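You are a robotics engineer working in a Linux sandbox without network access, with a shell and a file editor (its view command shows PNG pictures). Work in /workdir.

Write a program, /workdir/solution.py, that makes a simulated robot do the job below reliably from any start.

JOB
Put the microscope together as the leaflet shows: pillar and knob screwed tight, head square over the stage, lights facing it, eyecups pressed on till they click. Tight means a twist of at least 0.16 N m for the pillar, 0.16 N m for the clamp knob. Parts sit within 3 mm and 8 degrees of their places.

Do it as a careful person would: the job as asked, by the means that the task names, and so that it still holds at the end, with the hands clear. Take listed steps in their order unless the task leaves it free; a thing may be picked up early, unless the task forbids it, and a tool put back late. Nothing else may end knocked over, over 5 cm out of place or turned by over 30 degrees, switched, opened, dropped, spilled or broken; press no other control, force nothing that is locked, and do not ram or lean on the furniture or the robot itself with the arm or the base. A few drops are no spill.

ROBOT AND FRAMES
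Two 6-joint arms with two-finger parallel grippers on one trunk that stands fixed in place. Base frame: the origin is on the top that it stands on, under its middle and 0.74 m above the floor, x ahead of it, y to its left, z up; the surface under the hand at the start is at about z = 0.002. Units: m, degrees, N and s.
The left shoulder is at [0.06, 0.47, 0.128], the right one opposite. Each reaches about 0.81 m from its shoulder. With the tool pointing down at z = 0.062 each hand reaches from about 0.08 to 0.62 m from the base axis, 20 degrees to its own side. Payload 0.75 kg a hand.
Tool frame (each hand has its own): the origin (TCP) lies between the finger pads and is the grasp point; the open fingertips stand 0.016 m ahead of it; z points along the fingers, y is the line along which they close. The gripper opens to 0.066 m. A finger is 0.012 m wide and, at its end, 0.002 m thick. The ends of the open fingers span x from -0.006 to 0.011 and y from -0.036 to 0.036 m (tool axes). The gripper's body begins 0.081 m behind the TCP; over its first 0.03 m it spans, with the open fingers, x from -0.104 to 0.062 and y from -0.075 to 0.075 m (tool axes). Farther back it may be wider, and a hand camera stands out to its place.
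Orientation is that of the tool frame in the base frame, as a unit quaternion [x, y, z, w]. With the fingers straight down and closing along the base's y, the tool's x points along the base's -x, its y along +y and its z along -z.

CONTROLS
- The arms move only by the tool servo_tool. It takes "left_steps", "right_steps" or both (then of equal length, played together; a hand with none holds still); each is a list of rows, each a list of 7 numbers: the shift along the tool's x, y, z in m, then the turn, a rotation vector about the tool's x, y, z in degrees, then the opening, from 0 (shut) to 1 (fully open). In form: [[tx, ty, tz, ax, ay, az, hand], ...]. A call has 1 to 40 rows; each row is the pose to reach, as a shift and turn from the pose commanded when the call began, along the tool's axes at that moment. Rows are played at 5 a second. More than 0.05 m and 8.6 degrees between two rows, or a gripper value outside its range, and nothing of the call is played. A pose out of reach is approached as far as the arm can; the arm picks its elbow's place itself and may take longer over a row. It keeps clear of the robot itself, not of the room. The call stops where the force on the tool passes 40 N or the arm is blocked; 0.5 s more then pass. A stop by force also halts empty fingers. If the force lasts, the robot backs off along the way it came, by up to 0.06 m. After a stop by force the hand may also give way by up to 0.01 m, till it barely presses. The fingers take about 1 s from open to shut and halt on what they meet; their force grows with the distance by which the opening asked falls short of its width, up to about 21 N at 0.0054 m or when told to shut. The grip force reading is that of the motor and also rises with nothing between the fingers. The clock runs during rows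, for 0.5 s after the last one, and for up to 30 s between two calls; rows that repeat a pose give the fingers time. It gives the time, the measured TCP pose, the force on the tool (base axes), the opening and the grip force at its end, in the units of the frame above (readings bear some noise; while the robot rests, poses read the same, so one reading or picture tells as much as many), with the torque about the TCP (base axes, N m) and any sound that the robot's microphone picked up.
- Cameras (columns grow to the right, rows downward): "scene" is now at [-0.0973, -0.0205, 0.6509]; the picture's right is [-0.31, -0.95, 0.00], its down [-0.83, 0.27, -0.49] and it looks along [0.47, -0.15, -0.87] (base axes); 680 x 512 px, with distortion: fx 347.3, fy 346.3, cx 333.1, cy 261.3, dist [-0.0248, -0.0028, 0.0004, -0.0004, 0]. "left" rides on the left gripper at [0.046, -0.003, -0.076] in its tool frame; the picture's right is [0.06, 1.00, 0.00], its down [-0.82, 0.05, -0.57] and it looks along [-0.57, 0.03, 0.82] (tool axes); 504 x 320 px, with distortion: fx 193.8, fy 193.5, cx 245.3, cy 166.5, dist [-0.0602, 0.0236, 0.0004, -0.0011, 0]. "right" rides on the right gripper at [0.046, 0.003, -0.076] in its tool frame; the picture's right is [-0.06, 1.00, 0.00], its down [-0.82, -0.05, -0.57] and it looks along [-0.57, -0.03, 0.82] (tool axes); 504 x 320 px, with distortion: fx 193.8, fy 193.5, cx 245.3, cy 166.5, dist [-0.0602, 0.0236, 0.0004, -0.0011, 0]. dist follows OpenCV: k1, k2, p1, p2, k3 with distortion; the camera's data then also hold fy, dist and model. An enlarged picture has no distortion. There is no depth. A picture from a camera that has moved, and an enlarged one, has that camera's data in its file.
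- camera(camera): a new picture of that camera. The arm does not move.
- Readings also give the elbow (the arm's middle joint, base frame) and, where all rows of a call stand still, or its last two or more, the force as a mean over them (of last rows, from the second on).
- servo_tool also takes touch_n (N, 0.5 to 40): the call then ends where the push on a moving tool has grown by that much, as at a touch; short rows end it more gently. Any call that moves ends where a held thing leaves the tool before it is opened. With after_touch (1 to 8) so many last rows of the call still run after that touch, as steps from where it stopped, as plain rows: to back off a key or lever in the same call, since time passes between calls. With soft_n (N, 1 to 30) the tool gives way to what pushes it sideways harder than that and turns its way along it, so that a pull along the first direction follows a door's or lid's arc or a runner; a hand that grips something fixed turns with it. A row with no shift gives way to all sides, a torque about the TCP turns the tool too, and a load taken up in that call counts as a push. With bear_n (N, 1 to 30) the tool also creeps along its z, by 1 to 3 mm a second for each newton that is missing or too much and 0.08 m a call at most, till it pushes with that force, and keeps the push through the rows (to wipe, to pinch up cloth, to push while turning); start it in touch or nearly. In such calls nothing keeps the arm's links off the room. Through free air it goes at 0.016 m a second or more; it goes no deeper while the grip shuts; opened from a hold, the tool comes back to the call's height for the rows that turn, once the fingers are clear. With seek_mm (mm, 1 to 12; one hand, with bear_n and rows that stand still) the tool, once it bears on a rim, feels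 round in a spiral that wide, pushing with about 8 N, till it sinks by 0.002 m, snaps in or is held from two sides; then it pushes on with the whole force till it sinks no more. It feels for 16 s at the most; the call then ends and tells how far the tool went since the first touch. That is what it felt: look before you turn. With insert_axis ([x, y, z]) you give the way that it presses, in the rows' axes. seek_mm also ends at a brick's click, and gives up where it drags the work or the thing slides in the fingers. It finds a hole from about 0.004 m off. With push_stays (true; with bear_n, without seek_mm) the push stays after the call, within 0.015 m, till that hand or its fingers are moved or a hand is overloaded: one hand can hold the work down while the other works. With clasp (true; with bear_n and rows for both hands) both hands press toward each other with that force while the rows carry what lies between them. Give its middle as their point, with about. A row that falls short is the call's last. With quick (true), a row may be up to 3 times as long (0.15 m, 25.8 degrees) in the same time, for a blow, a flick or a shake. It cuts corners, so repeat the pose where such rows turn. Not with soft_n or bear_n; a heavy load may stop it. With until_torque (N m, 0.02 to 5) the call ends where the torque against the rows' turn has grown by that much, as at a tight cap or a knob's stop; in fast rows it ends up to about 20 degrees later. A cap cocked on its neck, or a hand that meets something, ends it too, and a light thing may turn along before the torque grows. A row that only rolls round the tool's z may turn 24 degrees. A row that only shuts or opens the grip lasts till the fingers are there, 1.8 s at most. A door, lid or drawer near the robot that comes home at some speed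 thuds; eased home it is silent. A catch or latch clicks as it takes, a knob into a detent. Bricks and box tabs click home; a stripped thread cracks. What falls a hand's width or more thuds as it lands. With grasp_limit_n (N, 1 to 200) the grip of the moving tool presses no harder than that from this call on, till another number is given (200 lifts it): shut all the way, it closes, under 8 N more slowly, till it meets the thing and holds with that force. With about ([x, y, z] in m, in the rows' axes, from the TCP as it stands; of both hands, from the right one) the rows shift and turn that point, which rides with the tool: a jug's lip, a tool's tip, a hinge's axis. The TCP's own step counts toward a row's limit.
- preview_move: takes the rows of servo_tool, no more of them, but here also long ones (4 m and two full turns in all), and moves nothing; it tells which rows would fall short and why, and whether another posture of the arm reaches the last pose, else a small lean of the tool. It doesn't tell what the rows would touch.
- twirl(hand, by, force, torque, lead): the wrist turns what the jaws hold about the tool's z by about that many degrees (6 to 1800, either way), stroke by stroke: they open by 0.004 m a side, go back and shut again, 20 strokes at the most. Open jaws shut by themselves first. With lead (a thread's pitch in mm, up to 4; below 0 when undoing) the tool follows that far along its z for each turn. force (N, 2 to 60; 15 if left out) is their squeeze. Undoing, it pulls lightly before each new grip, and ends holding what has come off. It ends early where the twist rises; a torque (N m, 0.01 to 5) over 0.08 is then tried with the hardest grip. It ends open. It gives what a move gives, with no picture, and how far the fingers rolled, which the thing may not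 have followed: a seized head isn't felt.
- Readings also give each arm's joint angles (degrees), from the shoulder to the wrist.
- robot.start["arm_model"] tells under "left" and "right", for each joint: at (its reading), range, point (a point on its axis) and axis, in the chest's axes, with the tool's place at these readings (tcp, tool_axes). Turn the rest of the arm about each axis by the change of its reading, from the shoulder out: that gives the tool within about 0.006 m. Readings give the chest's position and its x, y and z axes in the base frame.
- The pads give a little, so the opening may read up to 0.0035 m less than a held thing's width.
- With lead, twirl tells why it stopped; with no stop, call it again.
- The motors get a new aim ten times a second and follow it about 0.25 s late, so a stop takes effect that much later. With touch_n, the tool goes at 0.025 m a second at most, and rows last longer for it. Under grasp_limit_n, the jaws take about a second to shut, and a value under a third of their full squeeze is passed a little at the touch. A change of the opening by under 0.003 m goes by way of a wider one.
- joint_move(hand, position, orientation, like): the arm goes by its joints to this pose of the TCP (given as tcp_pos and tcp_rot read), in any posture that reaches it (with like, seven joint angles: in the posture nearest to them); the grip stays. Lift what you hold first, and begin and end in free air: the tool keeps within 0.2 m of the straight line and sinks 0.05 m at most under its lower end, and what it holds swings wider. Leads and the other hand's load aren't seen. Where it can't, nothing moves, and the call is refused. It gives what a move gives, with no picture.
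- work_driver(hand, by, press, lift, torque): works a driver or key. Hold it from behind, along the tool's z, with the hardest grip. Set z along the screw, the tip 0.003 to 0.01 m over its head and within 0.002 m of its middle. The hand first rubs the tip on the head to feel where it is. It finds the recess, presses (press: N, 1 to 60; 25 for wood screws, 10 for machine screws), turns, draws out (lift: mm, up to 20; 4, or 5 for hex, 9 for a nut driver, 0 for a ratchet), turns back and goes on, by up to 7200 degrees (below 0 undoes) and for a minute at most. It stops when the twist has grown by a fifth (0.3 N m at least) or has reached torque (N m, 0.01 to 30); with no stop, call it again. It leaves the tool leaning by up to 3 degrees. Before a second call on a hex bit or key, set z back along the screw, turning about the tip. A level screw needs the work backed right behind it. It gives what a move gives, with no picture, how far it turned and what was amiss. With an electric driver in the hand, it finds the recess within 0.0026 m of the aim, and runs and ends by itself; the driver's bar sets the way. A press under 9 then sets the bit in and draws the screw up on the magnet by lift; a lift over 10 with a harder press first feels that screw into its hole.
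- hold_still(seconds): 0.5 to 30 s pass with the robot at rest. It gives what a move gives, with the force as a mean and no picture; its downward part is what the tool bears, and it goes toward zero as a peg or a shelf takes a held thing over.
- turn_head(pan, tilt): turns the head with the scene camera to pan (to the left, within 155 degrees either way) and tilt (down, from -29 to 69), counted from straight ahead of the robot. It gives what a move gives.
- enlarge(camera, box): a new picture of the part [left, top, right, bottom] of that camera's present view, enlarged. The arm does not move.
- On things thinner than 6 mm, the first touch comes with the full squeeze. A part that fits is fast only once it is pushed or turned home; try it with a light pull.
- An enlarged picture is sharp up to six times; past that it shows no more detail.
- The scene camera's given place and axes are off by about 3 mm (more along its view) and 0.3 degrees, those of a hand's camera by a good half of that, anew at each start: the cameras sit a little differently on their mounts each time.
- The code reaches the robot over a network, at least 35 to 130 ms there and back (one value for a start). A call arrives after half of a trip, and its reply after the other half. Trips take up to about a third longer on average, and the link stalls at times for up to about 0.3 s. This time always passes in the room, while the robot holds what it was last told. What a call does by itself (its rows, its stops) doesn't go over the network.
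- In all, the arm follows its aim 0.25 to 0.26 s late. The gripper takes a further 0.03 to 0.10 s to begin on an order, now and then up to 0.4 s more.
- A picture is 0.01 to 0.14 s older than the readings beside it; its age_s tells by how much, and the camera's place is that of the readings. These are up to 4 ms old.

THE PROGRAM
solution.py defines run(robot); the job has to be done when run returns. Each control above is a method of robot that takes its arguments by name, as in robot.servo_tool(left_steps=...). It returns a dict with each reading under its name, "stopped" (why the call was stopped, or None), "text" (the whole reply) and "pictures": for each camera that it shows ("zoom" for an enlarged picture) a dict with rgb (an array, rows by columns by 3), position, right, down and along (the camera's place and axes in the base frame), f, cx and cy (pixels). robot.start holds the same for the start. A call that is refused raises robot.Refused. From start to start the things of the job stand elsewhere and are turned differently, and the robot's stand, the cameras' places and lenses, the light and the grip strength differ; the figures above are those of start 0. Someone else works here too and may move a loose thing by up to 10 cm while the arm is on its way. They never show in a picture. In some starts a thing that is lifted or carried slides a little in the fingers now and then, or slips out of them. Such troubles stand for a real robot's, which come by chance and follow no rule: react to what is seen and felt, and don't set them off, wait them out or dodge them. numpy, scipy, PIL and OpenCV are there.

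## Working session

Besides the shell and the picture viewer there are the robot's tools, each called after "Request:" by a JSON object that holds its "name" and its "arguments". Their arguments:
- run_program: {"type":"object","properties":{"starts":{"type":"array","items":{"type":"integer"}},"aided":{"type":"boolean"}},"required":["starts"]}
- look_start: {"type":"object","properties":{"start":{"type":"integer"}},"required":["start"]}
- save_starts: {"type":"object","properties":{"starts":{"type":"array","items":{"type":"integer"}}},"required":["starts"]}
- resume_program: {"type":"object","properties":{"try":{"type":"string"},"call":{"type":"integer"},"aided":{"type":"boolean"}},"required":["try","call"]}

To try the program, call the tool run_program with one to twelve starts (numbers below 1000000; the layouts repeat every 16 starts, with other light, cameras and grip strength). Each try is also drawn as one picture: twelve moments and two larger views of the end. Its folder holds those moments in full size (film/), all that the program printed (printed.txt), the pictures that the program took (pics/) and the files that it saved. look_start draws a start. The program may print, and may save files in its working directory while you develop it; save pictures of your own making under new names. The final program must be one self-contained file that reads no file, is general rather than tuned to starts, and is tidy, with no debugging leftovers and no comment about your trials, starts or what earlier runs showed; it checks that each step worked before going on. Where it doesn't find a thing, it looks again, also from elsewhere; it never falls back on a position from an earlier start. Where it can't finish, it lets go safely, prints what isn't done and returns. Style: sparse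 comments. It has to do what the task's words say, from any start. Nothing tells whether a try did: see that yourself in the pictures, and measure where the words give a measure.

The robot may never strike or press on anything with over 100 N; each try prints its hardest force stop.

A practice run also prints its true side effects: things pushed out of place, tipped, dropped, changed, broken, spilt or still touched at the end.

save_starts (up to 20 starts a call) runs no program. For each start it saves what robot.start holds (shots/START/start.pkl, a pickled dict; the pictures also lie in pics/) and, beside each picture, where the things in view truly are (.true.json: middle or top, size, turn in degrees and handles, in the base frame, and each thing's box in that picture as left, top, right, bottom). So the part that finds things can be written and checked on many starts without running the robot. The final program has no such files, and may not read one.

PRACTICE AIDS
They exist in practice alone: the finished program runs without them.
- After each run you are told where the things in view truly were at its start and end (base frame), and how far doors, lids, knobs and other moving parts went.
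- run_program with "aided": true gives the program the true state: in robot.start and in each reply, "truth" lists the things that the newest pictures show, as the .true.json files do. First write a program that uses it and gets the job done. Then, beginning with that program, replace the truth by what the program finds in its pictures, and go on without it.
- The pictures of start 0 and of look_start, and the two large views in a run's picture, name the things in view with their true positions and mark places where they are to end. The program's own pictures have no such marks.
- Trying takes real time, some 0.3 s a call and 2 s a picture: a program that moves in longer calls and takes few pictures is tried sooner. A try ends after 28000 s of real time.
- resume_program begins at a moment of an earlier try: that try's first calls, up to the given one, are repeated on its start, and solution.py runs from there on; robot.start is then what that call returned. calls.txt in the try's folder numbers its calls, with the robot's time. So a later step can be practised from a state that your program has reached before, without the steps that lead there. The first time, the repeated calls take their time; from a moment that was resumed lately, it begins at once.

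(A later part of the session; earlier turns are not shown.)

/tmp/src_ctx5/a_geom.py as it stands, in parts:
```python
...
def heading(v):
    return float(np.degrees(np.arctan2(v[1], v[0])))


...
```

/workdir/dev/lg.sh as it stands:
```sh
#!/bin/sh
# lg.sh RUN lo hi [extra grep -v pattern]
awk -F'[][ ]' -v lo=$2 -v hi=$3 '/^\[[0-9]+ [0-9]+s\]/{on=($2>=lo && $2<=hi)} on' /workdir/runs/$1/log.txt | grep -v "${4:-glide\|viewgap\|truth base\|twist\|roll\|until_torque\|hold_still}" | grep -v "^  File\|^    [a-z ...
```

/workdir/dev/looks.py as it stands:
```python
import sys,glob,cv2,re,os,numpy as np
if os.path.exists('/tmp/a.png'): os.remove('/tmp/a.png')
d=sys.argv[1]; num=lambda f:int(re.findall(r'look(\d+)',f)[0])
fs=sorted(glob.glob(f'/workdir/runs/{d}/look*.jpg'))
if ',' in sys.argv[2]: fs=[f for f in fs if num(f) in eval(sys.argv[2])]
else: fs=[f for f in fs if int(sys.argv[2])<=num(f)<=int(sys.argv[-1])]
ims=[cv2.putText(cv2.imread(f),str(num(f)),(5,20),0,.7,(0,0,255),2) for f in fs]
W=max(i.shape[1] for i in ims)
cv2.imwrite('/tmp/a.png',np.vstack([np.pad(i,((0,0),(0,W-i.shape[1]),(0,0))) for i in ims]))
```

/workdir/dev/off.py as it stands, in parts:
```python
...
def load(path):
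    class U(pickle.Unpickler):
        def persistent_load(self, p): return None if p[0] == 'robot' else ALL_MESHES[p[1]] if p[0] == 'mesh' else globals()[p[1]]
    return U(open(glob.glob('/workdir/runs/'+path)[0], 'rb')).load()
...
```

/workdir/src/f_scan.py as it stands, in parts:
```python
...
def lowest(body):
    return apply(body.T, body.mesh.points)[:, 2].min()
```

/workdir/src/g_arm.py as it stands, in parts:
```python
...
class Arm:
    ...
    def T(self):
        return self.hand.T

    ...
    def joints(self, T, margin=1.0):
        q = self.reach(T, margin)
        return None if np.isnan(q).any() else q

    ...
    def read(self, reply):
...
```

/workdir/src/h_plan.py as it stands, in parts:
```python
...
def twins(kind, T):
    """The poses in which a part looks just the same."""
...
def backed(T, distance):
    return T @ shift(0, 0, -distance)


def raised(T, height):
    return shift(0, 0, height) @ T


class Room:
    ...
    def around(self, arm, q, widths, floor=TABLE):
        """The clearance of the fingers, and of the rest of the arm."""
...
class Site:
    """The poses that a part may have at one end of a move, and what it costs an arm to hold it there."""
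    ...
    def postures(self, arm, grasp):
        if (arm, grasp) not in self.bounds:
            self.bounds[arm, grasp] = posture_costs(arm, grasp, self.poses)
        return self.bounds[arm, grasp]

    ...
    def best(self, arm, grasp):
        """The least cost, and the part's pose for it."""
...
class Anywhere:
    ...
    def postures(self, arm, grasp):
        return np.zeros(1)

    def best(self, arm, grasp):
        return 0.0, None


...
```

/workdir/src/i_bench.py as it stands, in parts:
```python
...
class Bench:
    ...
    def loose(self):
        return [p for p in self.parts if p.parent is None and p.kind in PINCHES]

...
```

```bash
cd /workdir; cat > /tmp/t1.py <<'E'
exec(open('/workdir/dev/off.py').read())
np.set_printoptions(precision=1,suppress=True,linewidth=200)
for path,kind in (('033_start74/step_pillar_501*','pillar'),('033_start67/step_knob_556*','knob'),('033_start71/step_knob_720*','knob'),('033_start17/step_head_854*','head'),('033_start72/step_head_1075*','head'),('033_start66/step_bracket_545*','bracket')):
    b=load(path)
    for p in b.parts:
        if p.kind==kind:
            print(path, p.middle*1000, 'up', np.round(p.T[2,:3],2).tolist(), 'axis heading', heading(p.T[:3,2]), 'lowest', lowest(p)*1000, 'base', b.base.middle*1000, heading(b.base.T[:3,0]))
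            room=b.room(p); site=Site(room,p,twins(kind,p.T))
            for cr in (False,True):
                holds=b.holds(p,cr)[0]
                post=[h for h in holds if site.postures(*h).min()<np.inf]
                ok=[(h[0].side[0],h[1].lean,round(site.best(*h)[0],1)) for h in post if site.best(*h)[0]<np.inf]
                print('  cramped',cr,len(holds),len(post),ok[:12])
E
python /tmp/t1.py; for s in 74 67 71; do ls runs/033_start$s/map*.jpg | tail -1; done
```

```text
033_start74/step_pillar_501* [  96.4 -197.5    7.2] up [0.93, -0.35, -0.07] axis heading 149.64039028113766 lowest -9.341794645952861 base [ 343.9 -190.6   17.2] -89.6831621426366
  cramped False 236 94 []
  cramped True 244 94 []
033_start67/step_knob_556* [ 450.8 -169.4   12.5] up [-0.0, 0.0, 1.0] axis heading 145.8924813612552 lowest 0.999385586241808 base [ 341.  -178.1   17.3] -92.66205308579126
  cramped False 50 21 []
  cramped True 52 22 []
033_start71/step_knob_720* [ 431.3 -464.6   12.4] up [-0.05, -0.1, 0.99] axis heading 160.30919258524767 lowest -0.1362103061440011 base [ 343.6 -195.1   17.5] -90.97062078219204
  cramped False 50 17 [('r', np.float64(-52.5), np.float64(2.3)), ('r', np.float64(-45.0), np.float64(1.5)), ('r', np.float64(-37.5), np.float64(1.0)), ('r', np.float64(-30.0), np.float64(0.7)), ('r', np.float64(-22.5), np.float64(0.5)), ('r', np.float64(-15.0), np.float64(0.3)), ('r', np.float64(-7.5), np.float64(0.4)), ('r', np.float64(0.0), np.float64(0.1)), ('r', np.float64(7.5), np.float64(0.1)), ('r', np.float64(15.0), np.float64(0.2)), ('r', np.float64(22.5), np.float64(0.4)), ('r', np.float64(30.0), np.float64(0.5))]
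  cramped True 52 18 [('r', np.int64(-45), np.float64(1.5)), ('r', np.int64(-30), np.float64(0.7)), ('r', np.int64(-15), np.float64(0.3)), ('r', np.int64(0), np.float64(0.1)), ('r', np.int64(15), np.float64(0.2)), ('r', np.int64(30), np.float64(0.5)), ('r', np.int64(45), np.float64(1.5)), ('r', np.int64(-45), np.float64(1.5)), ('r', np.int64(-30), np.float64(0.7)), ('r', np.int64(-15), np.float64(0.3)), ('r', np.int64(0), np.float64(0.1)), ('r', np.int64(15), np.float64(0.2))]
033_start17/step_head_854* [ 148.  -283.6   24.7] up [0.01, 1.0, -0.01] axis heading -122.54123943596677 lowest -3.4432425888775953 base [ 299.5 -184.3   17.3] 91.587200635833
  cramped False 100 0 []
  cramped True 160 12 []
033_start72/step_head_1075* [ 382.3 -399.8   28.4] up [-0.01, -1.0, 0.0] axis heading -141.2020886994041 lowest 0.6309431326923798 base [ 294.5 -170.8   17.3] 91.36165816986386
  cramped False 100 0 []
  cramped True 160 20 [('r', np.int64(-135), np.float64(1.7)), ('r', np.int64(-120), np.float64(1.0)), ('r', np.int64(-105), np.float64(0.5)), ('r', np.int64(105), np.float64(0.1)), ('r', np.int64(120), np.float64(0.6)), ('r', np.int64(-135), np.float64(1.7)), ('r', np.int64(-120), np.float64(1.0)), ('r', np.int64(-105), np.float64(0.5)), ('r', np.int64(105), np.float64(0.1)), ('r', np.int64(120), np.float64(0.6)), ('r', np.int64(-135), np.float64(1.7)), ('r', np.int64(-120), np.float64(1.0))]
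033_start66/step_bracket_545* [ 578.2 -422.2   37.8] up [-0.99, 0.12, 0.02] axis heading 61.40949938867025 lowest 1.5049956608320925 base [ 253.  -194.4   17. ] -88.30472744923244
  cramped False 62 0 []
  cramped True 144 18 []
runs/033_start74/map0501.jpg
runs/033_start67/map0556.jpg
runs/033_start71/map0720.jpg
```

```bash
cd /workdir; python - <<'E'
import cv2,numpy as np
ims=[cv2.imread(f) for f in ('runs/033_start74/map0501.jpg','runs/033_start67/map0556.jpg','runs/033_start71/map0720.jpg','runs/033_start66/map0545.jpg')]
ims=[cv2.resize(i,None,fx=.8,fy=.8,interpolation=cv2.INTER_AREA) for i in ims]
cv2.imwrite('/tmp/a.png',np.vstack([np.hstack(ims[:2]),np.hstack(ims[2:])]))
E
grep -n "pillar" runs/033_start74/log.txt | cut -c1-210 | head -24
```

```text
1:[0 0s] FAULTS ['light', 'pillar', 'plate']
185:[266 413s] ==== STEP pillar
186:[266 413s] plan pillar at [ 181.8 -139.2   74.8] cost 0.40 direct True right lean 0.0 depth 13.0 open 46 q [ 70.4   4.1 113.    0.2  61.4 -23.5] -> [38.7 18.1 88.2  0.6 72.2 12.2] end [ 405.8 -190.2   24.7]
187:[272 422s]   look r hand [ 0.3 -2.1  0.7] [-0.6  0.3 -0.3] | pillar q=0.90 [-0.3  0.2 -0.4] [ 0.4  0.4 -0. ]
189:[275 426s]   look r hand [-0.8 -1.3  0. ] [0.  0.1 0. ] | pillar q=0.87 [-0.2  0.2 -0.1] [0.1 0.1 0. ]
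193:[279 432s] pick pillar width 29.1 of 30.0 cpu 3
195:[281 435s] INJECT drop pillar [ 181.8 -142.6  196. ] lowest 122
211:[299 451s] ==== STEP pillar
212:[303 461s]   look r hand [0.1 0.  0.1] [ 0.2  0.1 -0. ] | pillar q=0.75 [-0.  -0.2 -0.4] [1.4 4.4 0.1]
214:[303 461s] plan pillar at [ 153.6 -245.7   14.4] cost inf direct True none 
215:[303 461s] plan pillar at [ 153.6 -245.7   14.4] cost inf direct True none 
216:[303 461s] aside pillar at [ 153.6 -245.7   14.4] right lean 90 depth 10.0 open 46 q [ 69.1  -4.1 139.2  -0.1  42.3  -1.8] -> [ 83.2   1.1 132.1  -0.2  45.   -2.9] end [ 100. -126.   17.] 
218:[309 470s]   look r hand [-0.6  0.7 -1.3] [ 0.1  0.2 -0. ] | pillar q=0.81 [ 0.5 -0.3 -1.1] [ 0.1  2.4 -0.2]
220:[312 472s]   look r hand [-0.1 -0.1 -0.4] [-0.  0. -0.] | pillar q=0.87 [ 0.   0.  -0.1] [ -5.5 -18.4  -0.1]
224:[316 478s] pick pillar width 29.0 of 30.0 
226:[322 481s]   look r hand [ 0.7 -0.2 -0.8] [ 0.1 -0.1  0.1] | pillar q=0.86 [ 0.  -0.1  0.6] [-0.  -0.1 -0.3]
234:[332 493s]   look r hand [ 0.5 -0.6  0.6] [ 0.1 -0.1  0.1] | pillar q=0.95 [0.9 0.1 0.7] [ 0.6  8.3 -0. ]
236:[332 493s] ==== STEP pillar
237:[332 493s] plan pillar at [ 100.9 -200.5   13.2] cost inf direct True none 
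238:[332 493s] plan pillar at [ 100.9 -200.5   13.2] cost inf direct True none 
239:[332 493s] aside pillar at [ 100.9 -200.5   13.2] right lean 90 depth 10.0 open 46 q [ 83.    1.2 132.4  -0.3  44.3  -2.6] -> [ 80.6  -1.7 135.2  -0.3  44.9 114.7] end [ 164.1 -237.    17. ] cpu 3
240:[337 499s]   look r hand [ 1.1 -0.3  0.3] [ 0.1 -0.1  0. ] | pillar q=0.70 [-0.3  0.2  0.6] [0.2 5.  0.1]
242:[340 502s]   look r hand [-0.5 -1.8  0.2] [-0.2 -0.1  0.2] | pillar q=0.74 [ 0.1 -0.9  0. ] [ 3.  -5.4  0.5]
247:[345 509s] pick pillar width 27.4 of 30.0 
```

View /tmp/a.png

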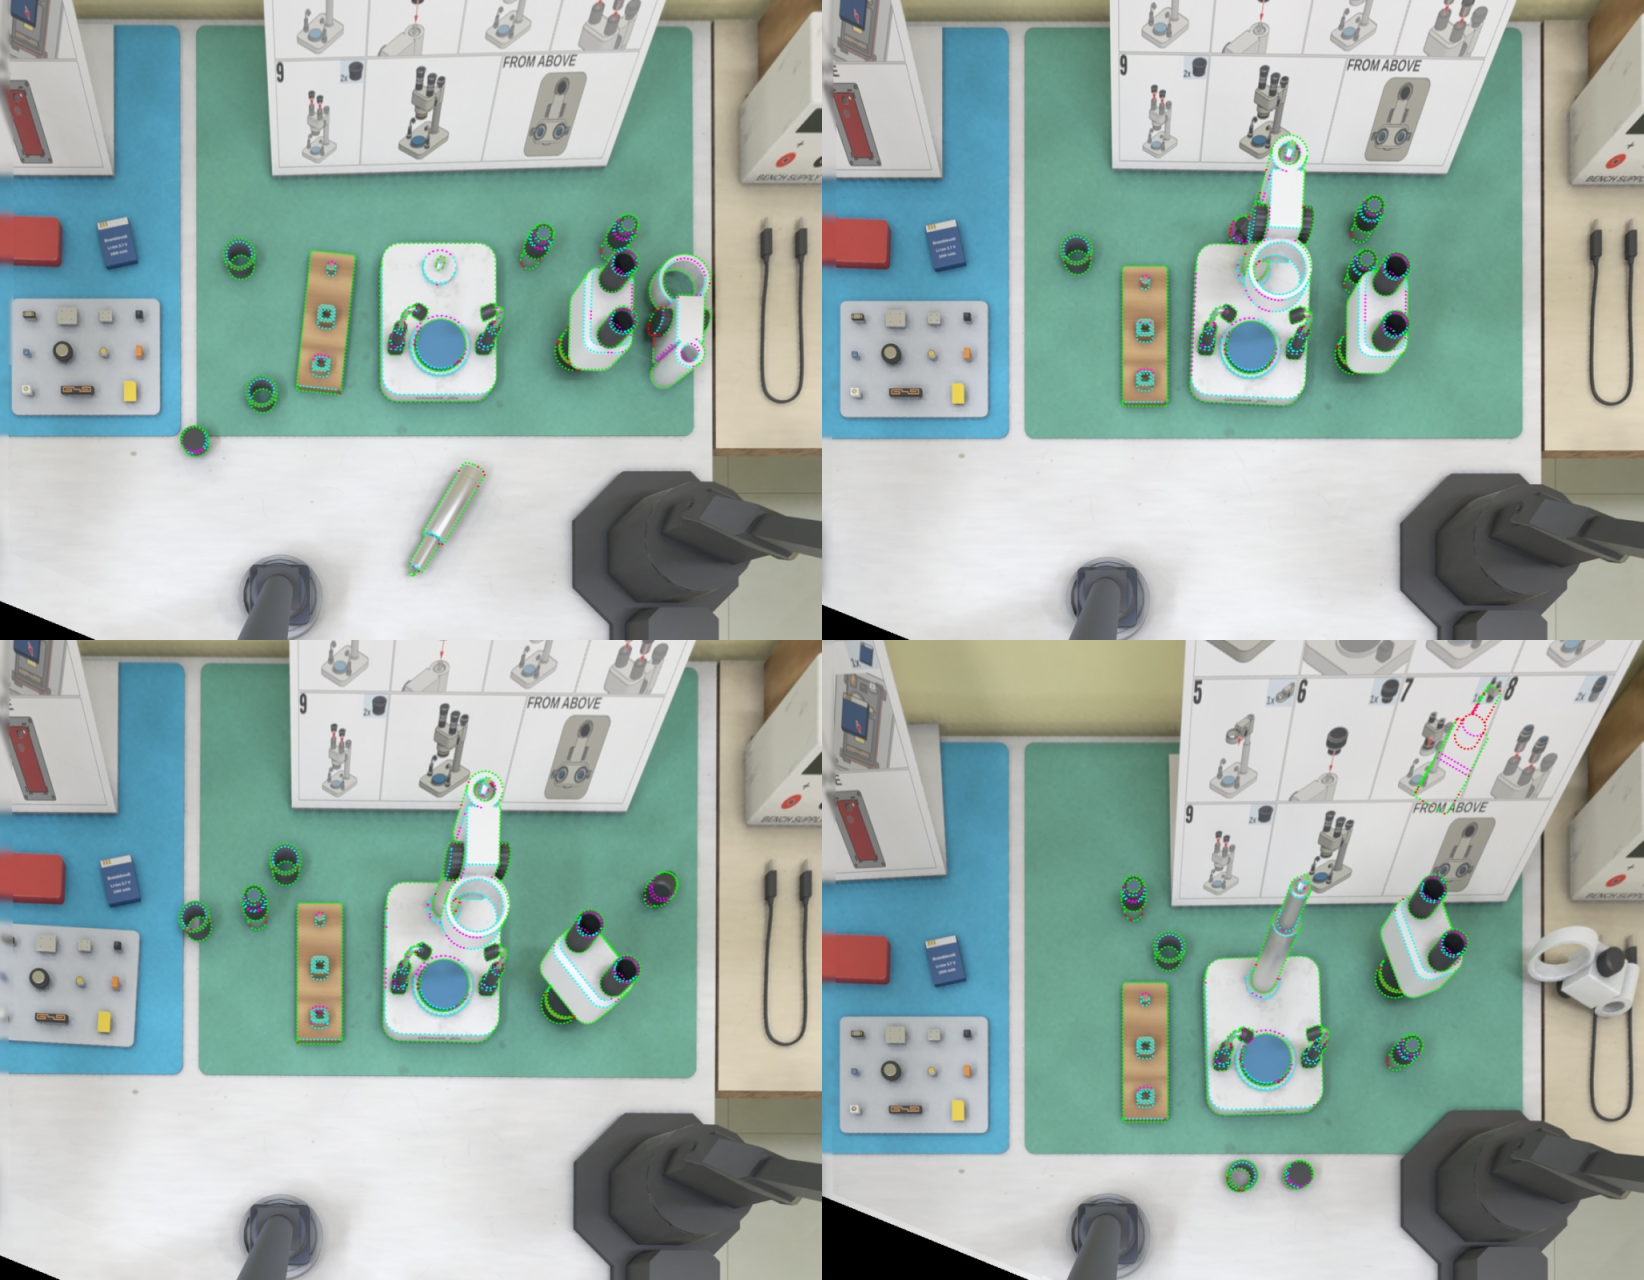

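```bash
cd /workdir; W=190 dev/lg.sh runs/033_start74 316 400 | cut -c1-190 | head -60
```

```text
awk: fatal: cannot open file `/workdir/runs/runs/033_start74/log.txt' for reading: No such file or directory
```

```bash
cd /workdir; grep -n "INJECT\|RECOVER\|knob" runs/033_start71/log.txt | cut -c1-180 | head -24; ls runs/033_start71/look05*.jpg | head -8
```

```text
1:[0 0s] FAULTS ['eyecup', 'knob', 'light']
46:[82 140s] INJECT drop light [220.6  61.7  56.9] lowest 47
47:[84 145s] RECOVER Trouble('injected drop') 
241:[341 523s] ==== STEP knob
242:[341 523s] plan knob at [133.3  77.3  12.5] cost 0.60 direct True right lean 0.0 depth 10.0 open 49 q [81.5 46.1 56.7  3.4 76.7 25.4] -> [37.2 15.7 76.3  3.  87.4  7.1] end [ 4
243:[347 532s]   look r hand [-1.9 -0.1 -0.6] [-0.   0.1  0.1] | knob q=0.87 [ 0.1  0.1 -0. ] [-0.3 -0.   0. ]
246:[351 535s]   look r hand [ 0.2 -0.1 -0.2] [-0. -0. -0.] | knob q=0.89 [-0. -0.  0.] [-0.1  0.   0. ]
251:[356 541s] pick knob width 32.3 of 33.2 
253:[358 545s] INJECT drop knob [280.8  -6.8 126.6] lowest 115
255:[360 548s] RECOVER Trouble('injected drop') 
269:[377 561s] ==== STEP knob
270:[377 561s] plan knob at [218.2  66.4  12.5] cost 0.40 direct True right lean 0.0 depth 10.0 open 49 q [72.6 47.8 53.3  2.9 78.2  9.3] -> [37.1 15.7 76.2  2.9 87.5  7. ] end [ 4
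273:[385 573s]   look r hand [-0.3 -0.2  0.5] [0.2 0.3 0. ] | knob q=0.80 [-0.1 -0.1 -0.1] [-0.1  0.3  0. ]
275:[388 575s]   look r hand [-0.1 -1.3 -0.8] [-0.  -0.1  0. ] | knob q=0.69 [0.1 0.3 0.1] [ 0.3  0.  -0. ]
278:[391 580s] RECOVER Lost('the knob was missed') 
291:[408 593s] ==== STEP knob
292:[408 593s] plan knob at [211.4  56.6  12.5] cost 0.40 direct True right lean 0.0 depth 10.0 open 49 q [73.1 45.2 58.2  2.8 75.7 41.5] -> [37.3 15.8 75.9  2.7 87.5  7.3] end [ 4
293:[414 604s] RECOVER Lost('the knob is not where it was') 
305:[431 617s] ==== STEP knob
306:[431 617s] plan knob at [155.1  86.5  12.5] cost 0.60 direct True right lean 0.0 depth 10.0 open 49 q [79.4 50.  49.1  2.8 80.4  8. ] -> [37.3 15.8 75.9  2.7 87.5  7.3] end [ 4
307:[437 628s]   look r hand [-1.9  0.3  4.9] [ 0.3 -0.5  0.3] | knob q=0.70 [-0.1 -0.2 -0. ] [-0.1  1.  -0. ]
310:[441 631s]   look r hand [ 0.5 -0.   0.5] [-0.1 -0.2  0.2] | knob q=0.60 [-0.3 -0.1 -0. ] [-0.1  0.6 -0. ]
314:[445 637s] RECOVER Lost('the knob was missed') 
327:[462 650s] ==== STEP knob
runs/033_start71/look0503.jpg
runs/033_start71/look0506.jpg
runs/033_start71/look0517.jpg
runs/033_start71/look0521.jpg
runs/033_start71/look0532.jpg
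runs/033_start71/look0554.jpg
runs/033_start71/look0558.jpg
runs/033_start71/look0562.jpg
```

```bash
cd /workdir; W=190 dev/lg.sh 033_start74 316 400 | head -50; python dev/looks.py 033_start71 385,388,437,441
```

```text
[316 478s] pick pillar width 29.0 of 30.0 
[322 481s]   look r hand [ 0.7 -0.2 -0.8] [ 0.1 -0.1  0.1] | pillar q=0.86 [ 0.  -0.1  0.6] [-0.  -0.1 -0.3]
[322 481s]   before lower: in hand [-60.2  -0.1   6.9] [89.7 -0.3]
[325 487s]     > servo_tool {'bear_n': 2} F [0.19, 0.88, 0.18] Tq [0.0, -0.04, -0.03] w 0.029 | 
[326 488s]     > servo_tool {'bear_n': 2} F [0.59, 0.46, 1.98] Tq [0.13, -0.05, -0.03] w 0.029 | 
[326 488s] lower -3.9 
[332 493s]   look r hand [ 0.5 -0.6  0.6] [ 0.1 -0.1  0.1] | pillar q=0.95 [0.9 0.1 0.7] [ 0.6  8.3 -0. ]
[332 493s] set_down None 
[332 493s] ==== STEP pillar
[332 493s] plan pillar at [ 100.9 -200.5   13.2] cost inf direct True none 
[332 493s] plan pillar at [ 100.9 -200.5   13.2] cost inf direct True none 
[332 493s] aside pillar at [ 100.9 -200.5   13.2] right lean 90 depth 10.0 open 46 q [ 83.    1.2 132.4  -0.3  44.3  -2.6] -> [ 80.6  -1.7 135.2  -0.3  44.9 114.7] end [ 164.1 -237.    17. ]
[337 499s]   look r hand [ 1.1 -0.3  0.3] [ 0.1 -0.1  0. ] | pillar q=0.70 [-0.3  0.2  0.6] [0.2 5.  0.1]
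[340 502s]   look r hand [-0.5 -1.8  0.2] [-0.2 -0.1  0.2] | pillar q=0.74 [ 0.1 -0.9  0. ] [ 3.  -5.4  0.5]
[345 509s] pick pillar width 27.4 of 30.0 
[351 515s]   find_slip pillar False [0. 0. 0.] [0. 0. 0.]
[351 515s]   look r hand [-0.4 -0.7 -1. ] [-0.2  0.1  0.6] | pillar q=0.58 [-4.1 -0.4  0. ] [ -0.4 -11.2   1.5]
[355 522s]   find_slip pillar False [0. 0. 0.] [0. 0. 0.]
[355 522s]   look r hand [ 0.1 -0.4 -0.3] [-0.   0.1  0.4] | pillar q=0.65 [-0.  -0.4 -2.7] [-0.  -2.3  0.4]
[355 522s]   before lower: in hand [-66.   -0.9   3.9] [76.3  1.9]
[358 532s]     > servo_tool {'bear_n': 2} F [-0.36, 0.95, 0.27] Tq [-0.13, -0.07, -0.01] w 0.0274 | 
[359 534s]     > servo_tool {'bear_n': 2} F [-0.83, 0.46, 1.54] Tq [-0.12, -0.06, -0.01] w 0.0273 | 
[359 534s] lower -5.6 
[365 537s]   look r hand [ 0.3  0.2 -1.1] [-0.1 -0.1  0.5] | pillar q=0.79 [-3.7  1.7  1.2] [-20.2   6.4  -0.6]
[365 537s] set_down None cpu 12
[365 537s] ==== STEP pillar
[365 537s] plan pillar at [  96.4 -197.5    7.2] cost inf direct True none 
[365 537s] plan pillar at [  96.4 -197.5    7.2] cost inf direct True none 
[365 537s] aside pillar at [  96.4 -197.5    7.2] none 
[365 537s] RECOVER Trouble('the pillar cannot be taken') 
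                         ~~~~~~~~~~~^^^^^^^
[381 550s] review missing [] 
[381 550s] ==== STEP pillar
[381 550s] plan pillar at [  96.4 -197.5    7.2] cost inf direct True none 
[381 550s] plan pillar at [  96.4 -197.5    7.2] cost inf direct True none 
[381 550s] aside pillar at [  96.4 -197.5    7.2] none 
[381 550s] RECOVER Trouble('the pillar cannot be taken') 
                         ~~~~~~~~~~~^^^^^^^
[393 556s] review missing [] 
[393 556s] ==== STEP pillar
[393 556s] plan pillar at [  96.4 -197.5    7.2] cost inf direct True none 
[393 556s] plan pillar at [  96.4 -197.5    7.2] cost inf direct True none 
[393 556s] aside pillar at [  96.4 -197.5    7.2] none 
[393 556s] RECOVER Trouble('the pillar cannot be taken') 
                         ~~~~~~~~~~~^^^^^^^
```

View /tmp/a.png

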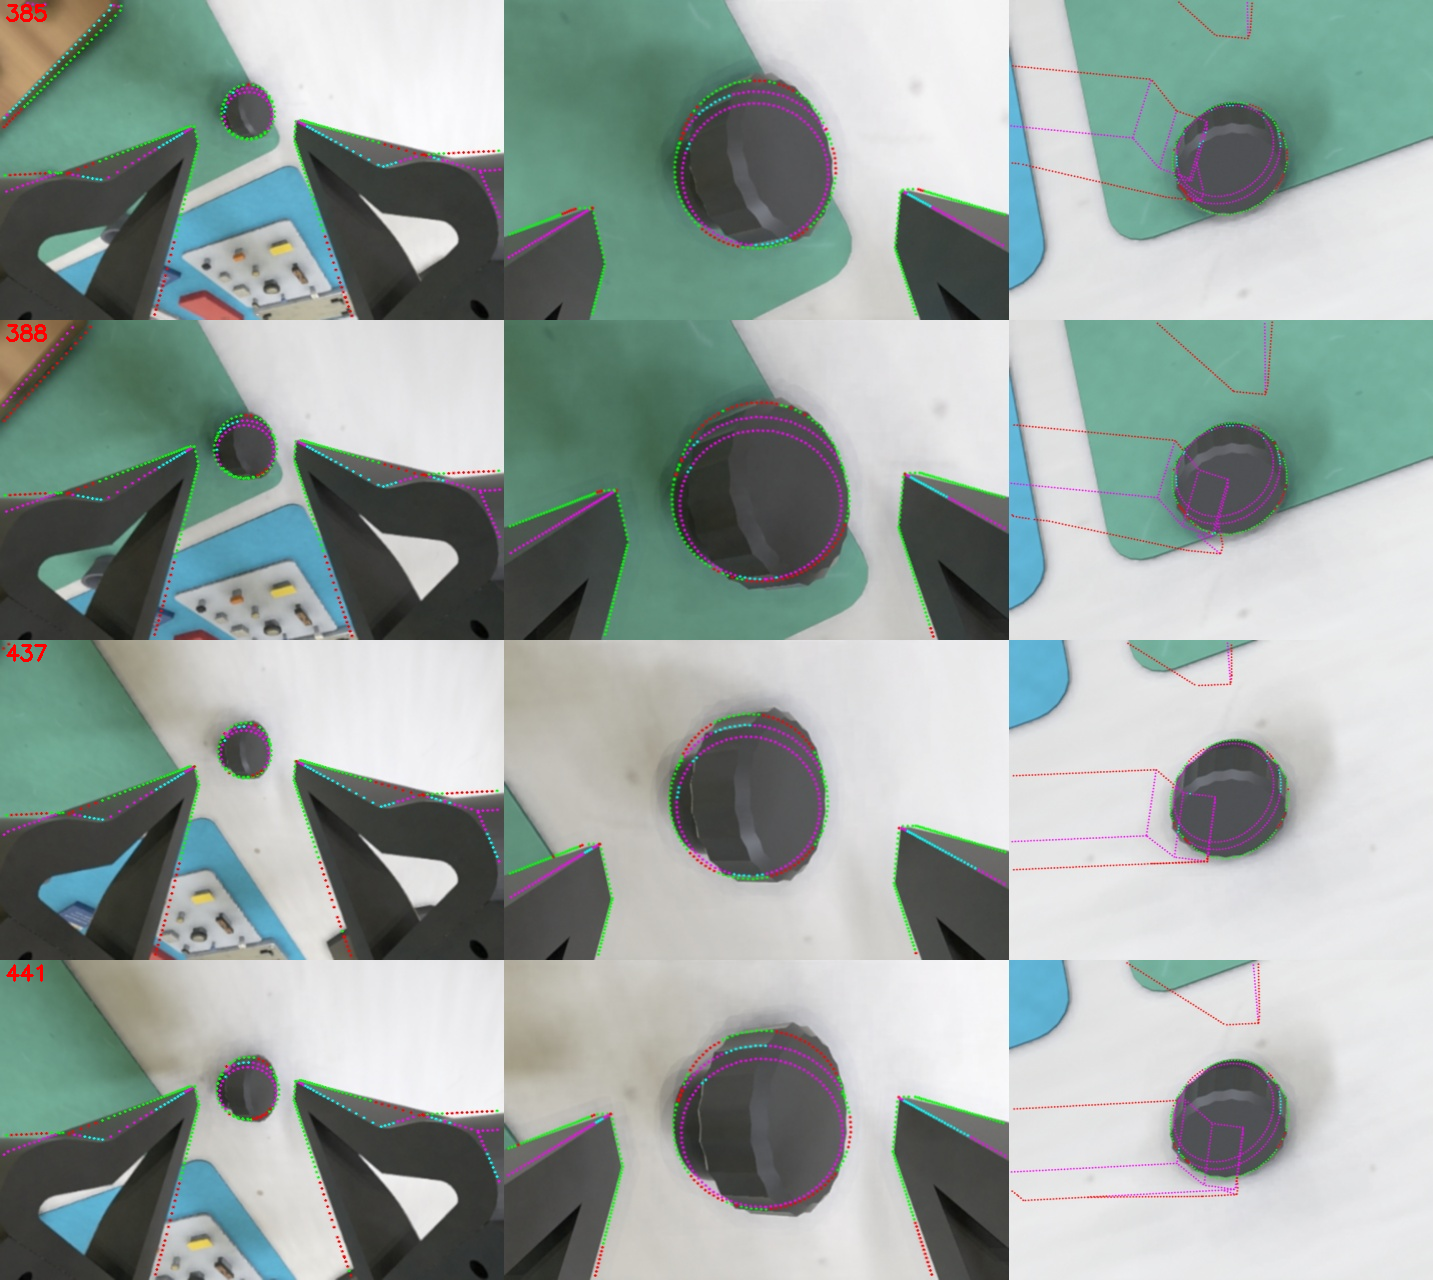

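```bash
cd /workdir; cat > /tmp/t2.py <<'E'
exec(open('/workdir/dev/off.py').read())
np.set_printoptions(precision=1,suppress=True,linewidth=200)
b=load('033_start67/step_knob_556*'); p=[p for p in b.parts if p.kind=='knob'][0]
print([(q.kind,(q.middle*1000).round().tolist()) for q in b.loose()], b.walls[0])
for gone in ([],[q for q in b.loose() if q is not p]):
  room=b.room(p,*gone); site=Site(room,p,twins('knob',p.T)); res=[]
  for arm,g in b.holds(p,True)[0]:
    c=site.postures(arm,g)
    for k in np.flatnonzero(c<np.inf):
        T=site.poses[k]@g.tool
        a=[room.around(arm,arm.joints(P,-5),(g.opening,),0) for P in (T,backed(T,.015),backed(T,g.standoff),raised(T,.035))]
        res.append((round(1000*min(min(x[0]+.004,x[1]) for x in a),1),arm.side,int(g.lean),round(heading(T[:3,2])),(np.array(a)*1000).round().tolist()))
  for r in sorted(res,reverse=True)[:4]: print(r)
E
python /tmp/t2.py; sed -n 1,224p src/e_view.py | grep -n "def \|^class "; sed -n '/^def fit/,$p' src/e_view.py
```

```text
[('head', [311.0, -313.0, 52.0]), ('eyecup', [486.0, -202.0, 10.0]), ('eyepiece', [400.0, -311.0, 21.0]), ('eyecup', [429.0, 37.0, 10.0]), ('eyepiece', [464.0, -320.0, 21.0]), ('knob', [451.0, -169.0, 13.0])] [0.6 0.4 0. ]
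(np.float64(4.7), 'right', 30, 117, [[1.0, 8.0], [3.0, 11.0], [17.0, 15.0], [1.0, 7.0]])
(np.float64(4.6), 'right', 30, 117, [[1.0, 8.0], [3.0, 11.0], [14.0, 15.0], [1.0, 7.0]])
(np.float64(4.5), 'right', 45, 117, [[1.0, 5.0], [2.0, 6.0], [18.0, 9.0], [7.0, 12.0]])
(np.float64(4.5), 'right', 30, -93, [[1.0, 10.0], [3.0, 11.0], [16.0, 16.0], [2.0, 5.0]])
(np.float64(4.7), 'right', 30, 117, [[1.0, 8.0], [3.0, 11.0], [17.0, 15.0], [1.0, 7.0]])
(np.float64(4.6), 'right', 45, 102, [[1.0, 9.0], [2.0, 18.0], [12.0, 26.0], [1.0, 14.0]])
(np.float64(4.6), 'right', 30, 117, [[1.0, 8.0], [3.0, 11.0], [14.0, 15.0], [1.0, 7.0]])
(np.float64(4.5), 'right', 45, 117, [[1.0, 5.0], [2.0, 6.0], [20.0, 9.0], [7.0, 18.0]])
5:def ramp(x, zero, one):
9:def camera_pose(picture):
14:def white_of(picture):
21:def likeness(rgb):
35:def view_of(picture, camera, white):
43:class View:
46:    def __init__(self, rgb, f, centre, camera):
52:    def eye(self):
55:    def scene(self, body, others):
62:    def project(self, points):
66:    def rays(self, pixels):
70:    def shows(self, pixels, border=3):
73:    def sample(self, pixels):
77:    def scale(self, point):
82:class Outline:
85:    def __init__(self, view, body, others=(), spacing=6.0, most=350):
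116:    def search(self, reach):
136:    def match(self, width):
144:    def support(self, width):
149:def edge_weight(a, b, slope, first, second):
164:def slopes(outline, bodies):
180:def doubt(mm, degrees, axes=None, pivot=np.zeros(3)):
188:def fit(views, bodies, free, others=(), reaches=(6, 2.5, 1.2), priors=None, most=350):
def fit(views, bodies, free, others=(), reaches=(6, 2.5, 1.2), priors=None, most=350):
    """Moves the free bodies (a dict of their information matrices) till the outlines lie on the pictures' edges.

    Reaches are in mm. Returns the share of the outlines that was found, and the covariance of the free poses."""
    movers = list(free)
    start = {b: (priors or {}).get(b, b.local) for b in movers}
    scene = list(bodies) + [b for b in others if b not in bodies]
    for reach in reaches:
        outlines = [Outline(v, b, scene, most=most) for v in views for b in bodies]
        for o in outlines:
            o.scale = o.view.scale(o.body.middle) * MM
            o.reach = float(np.clip(reach * o.scale, 3, 70))
            o.search(o.reach)
        for width in (0.6, 0.5, 0.4, 0.3, 0.25, 0.2):
            H, rhs = np.zeros((6 * len(movers),) * 2), np.zeros(6 * len(movers))
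            for k, b in enumerate(movers):
                s = slice(6 * k, 6 * k + 6)
                H[s, s] = free[b]
                rhs[s] = free[b] @ gap(b.T, start[b] if b.parent is None else b.parent.T @ start[b])
            for o in outlines:
                if len(o.at):
                    blur = max(width * o.reach, 0.9)
                    way, trust = o.match(blur)
                    J = slopes(o, movers)
                    w = trust / (1.0 + (0.3 * o.scale) ** 2 + (0.7 * blur) ** 2)
                    swell = w * o.outward / np.sqrt(w @ o.outward ** 2 + (0.3 + 0.15 * o.scale) ** -2)
                    H += J.T @ (J * w[:, None]) - np.outer(swell @ J, swell @ J)
                    rhs += J.T @ (w * way) - (swell @ J) * (swell @ way)
            step = np.linalg.solve(H, rhs) if movers else ()
            locals_ = []
            for k, b in enumerate(movers):
                T = moved(b.T, step[6 * k:6 * k + 6])
                locals_.append(T if b.parent is None else inv(b.parent.T) @ T)
            for b, local in zip(movers, locals_):
                b.local = local
    found, sought = np.sum([o.support(max(1.2, 0.35 * o.scale)) for o in outlines], 0)
    return found / (sought + 5), np.linalg.inv(H)
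```

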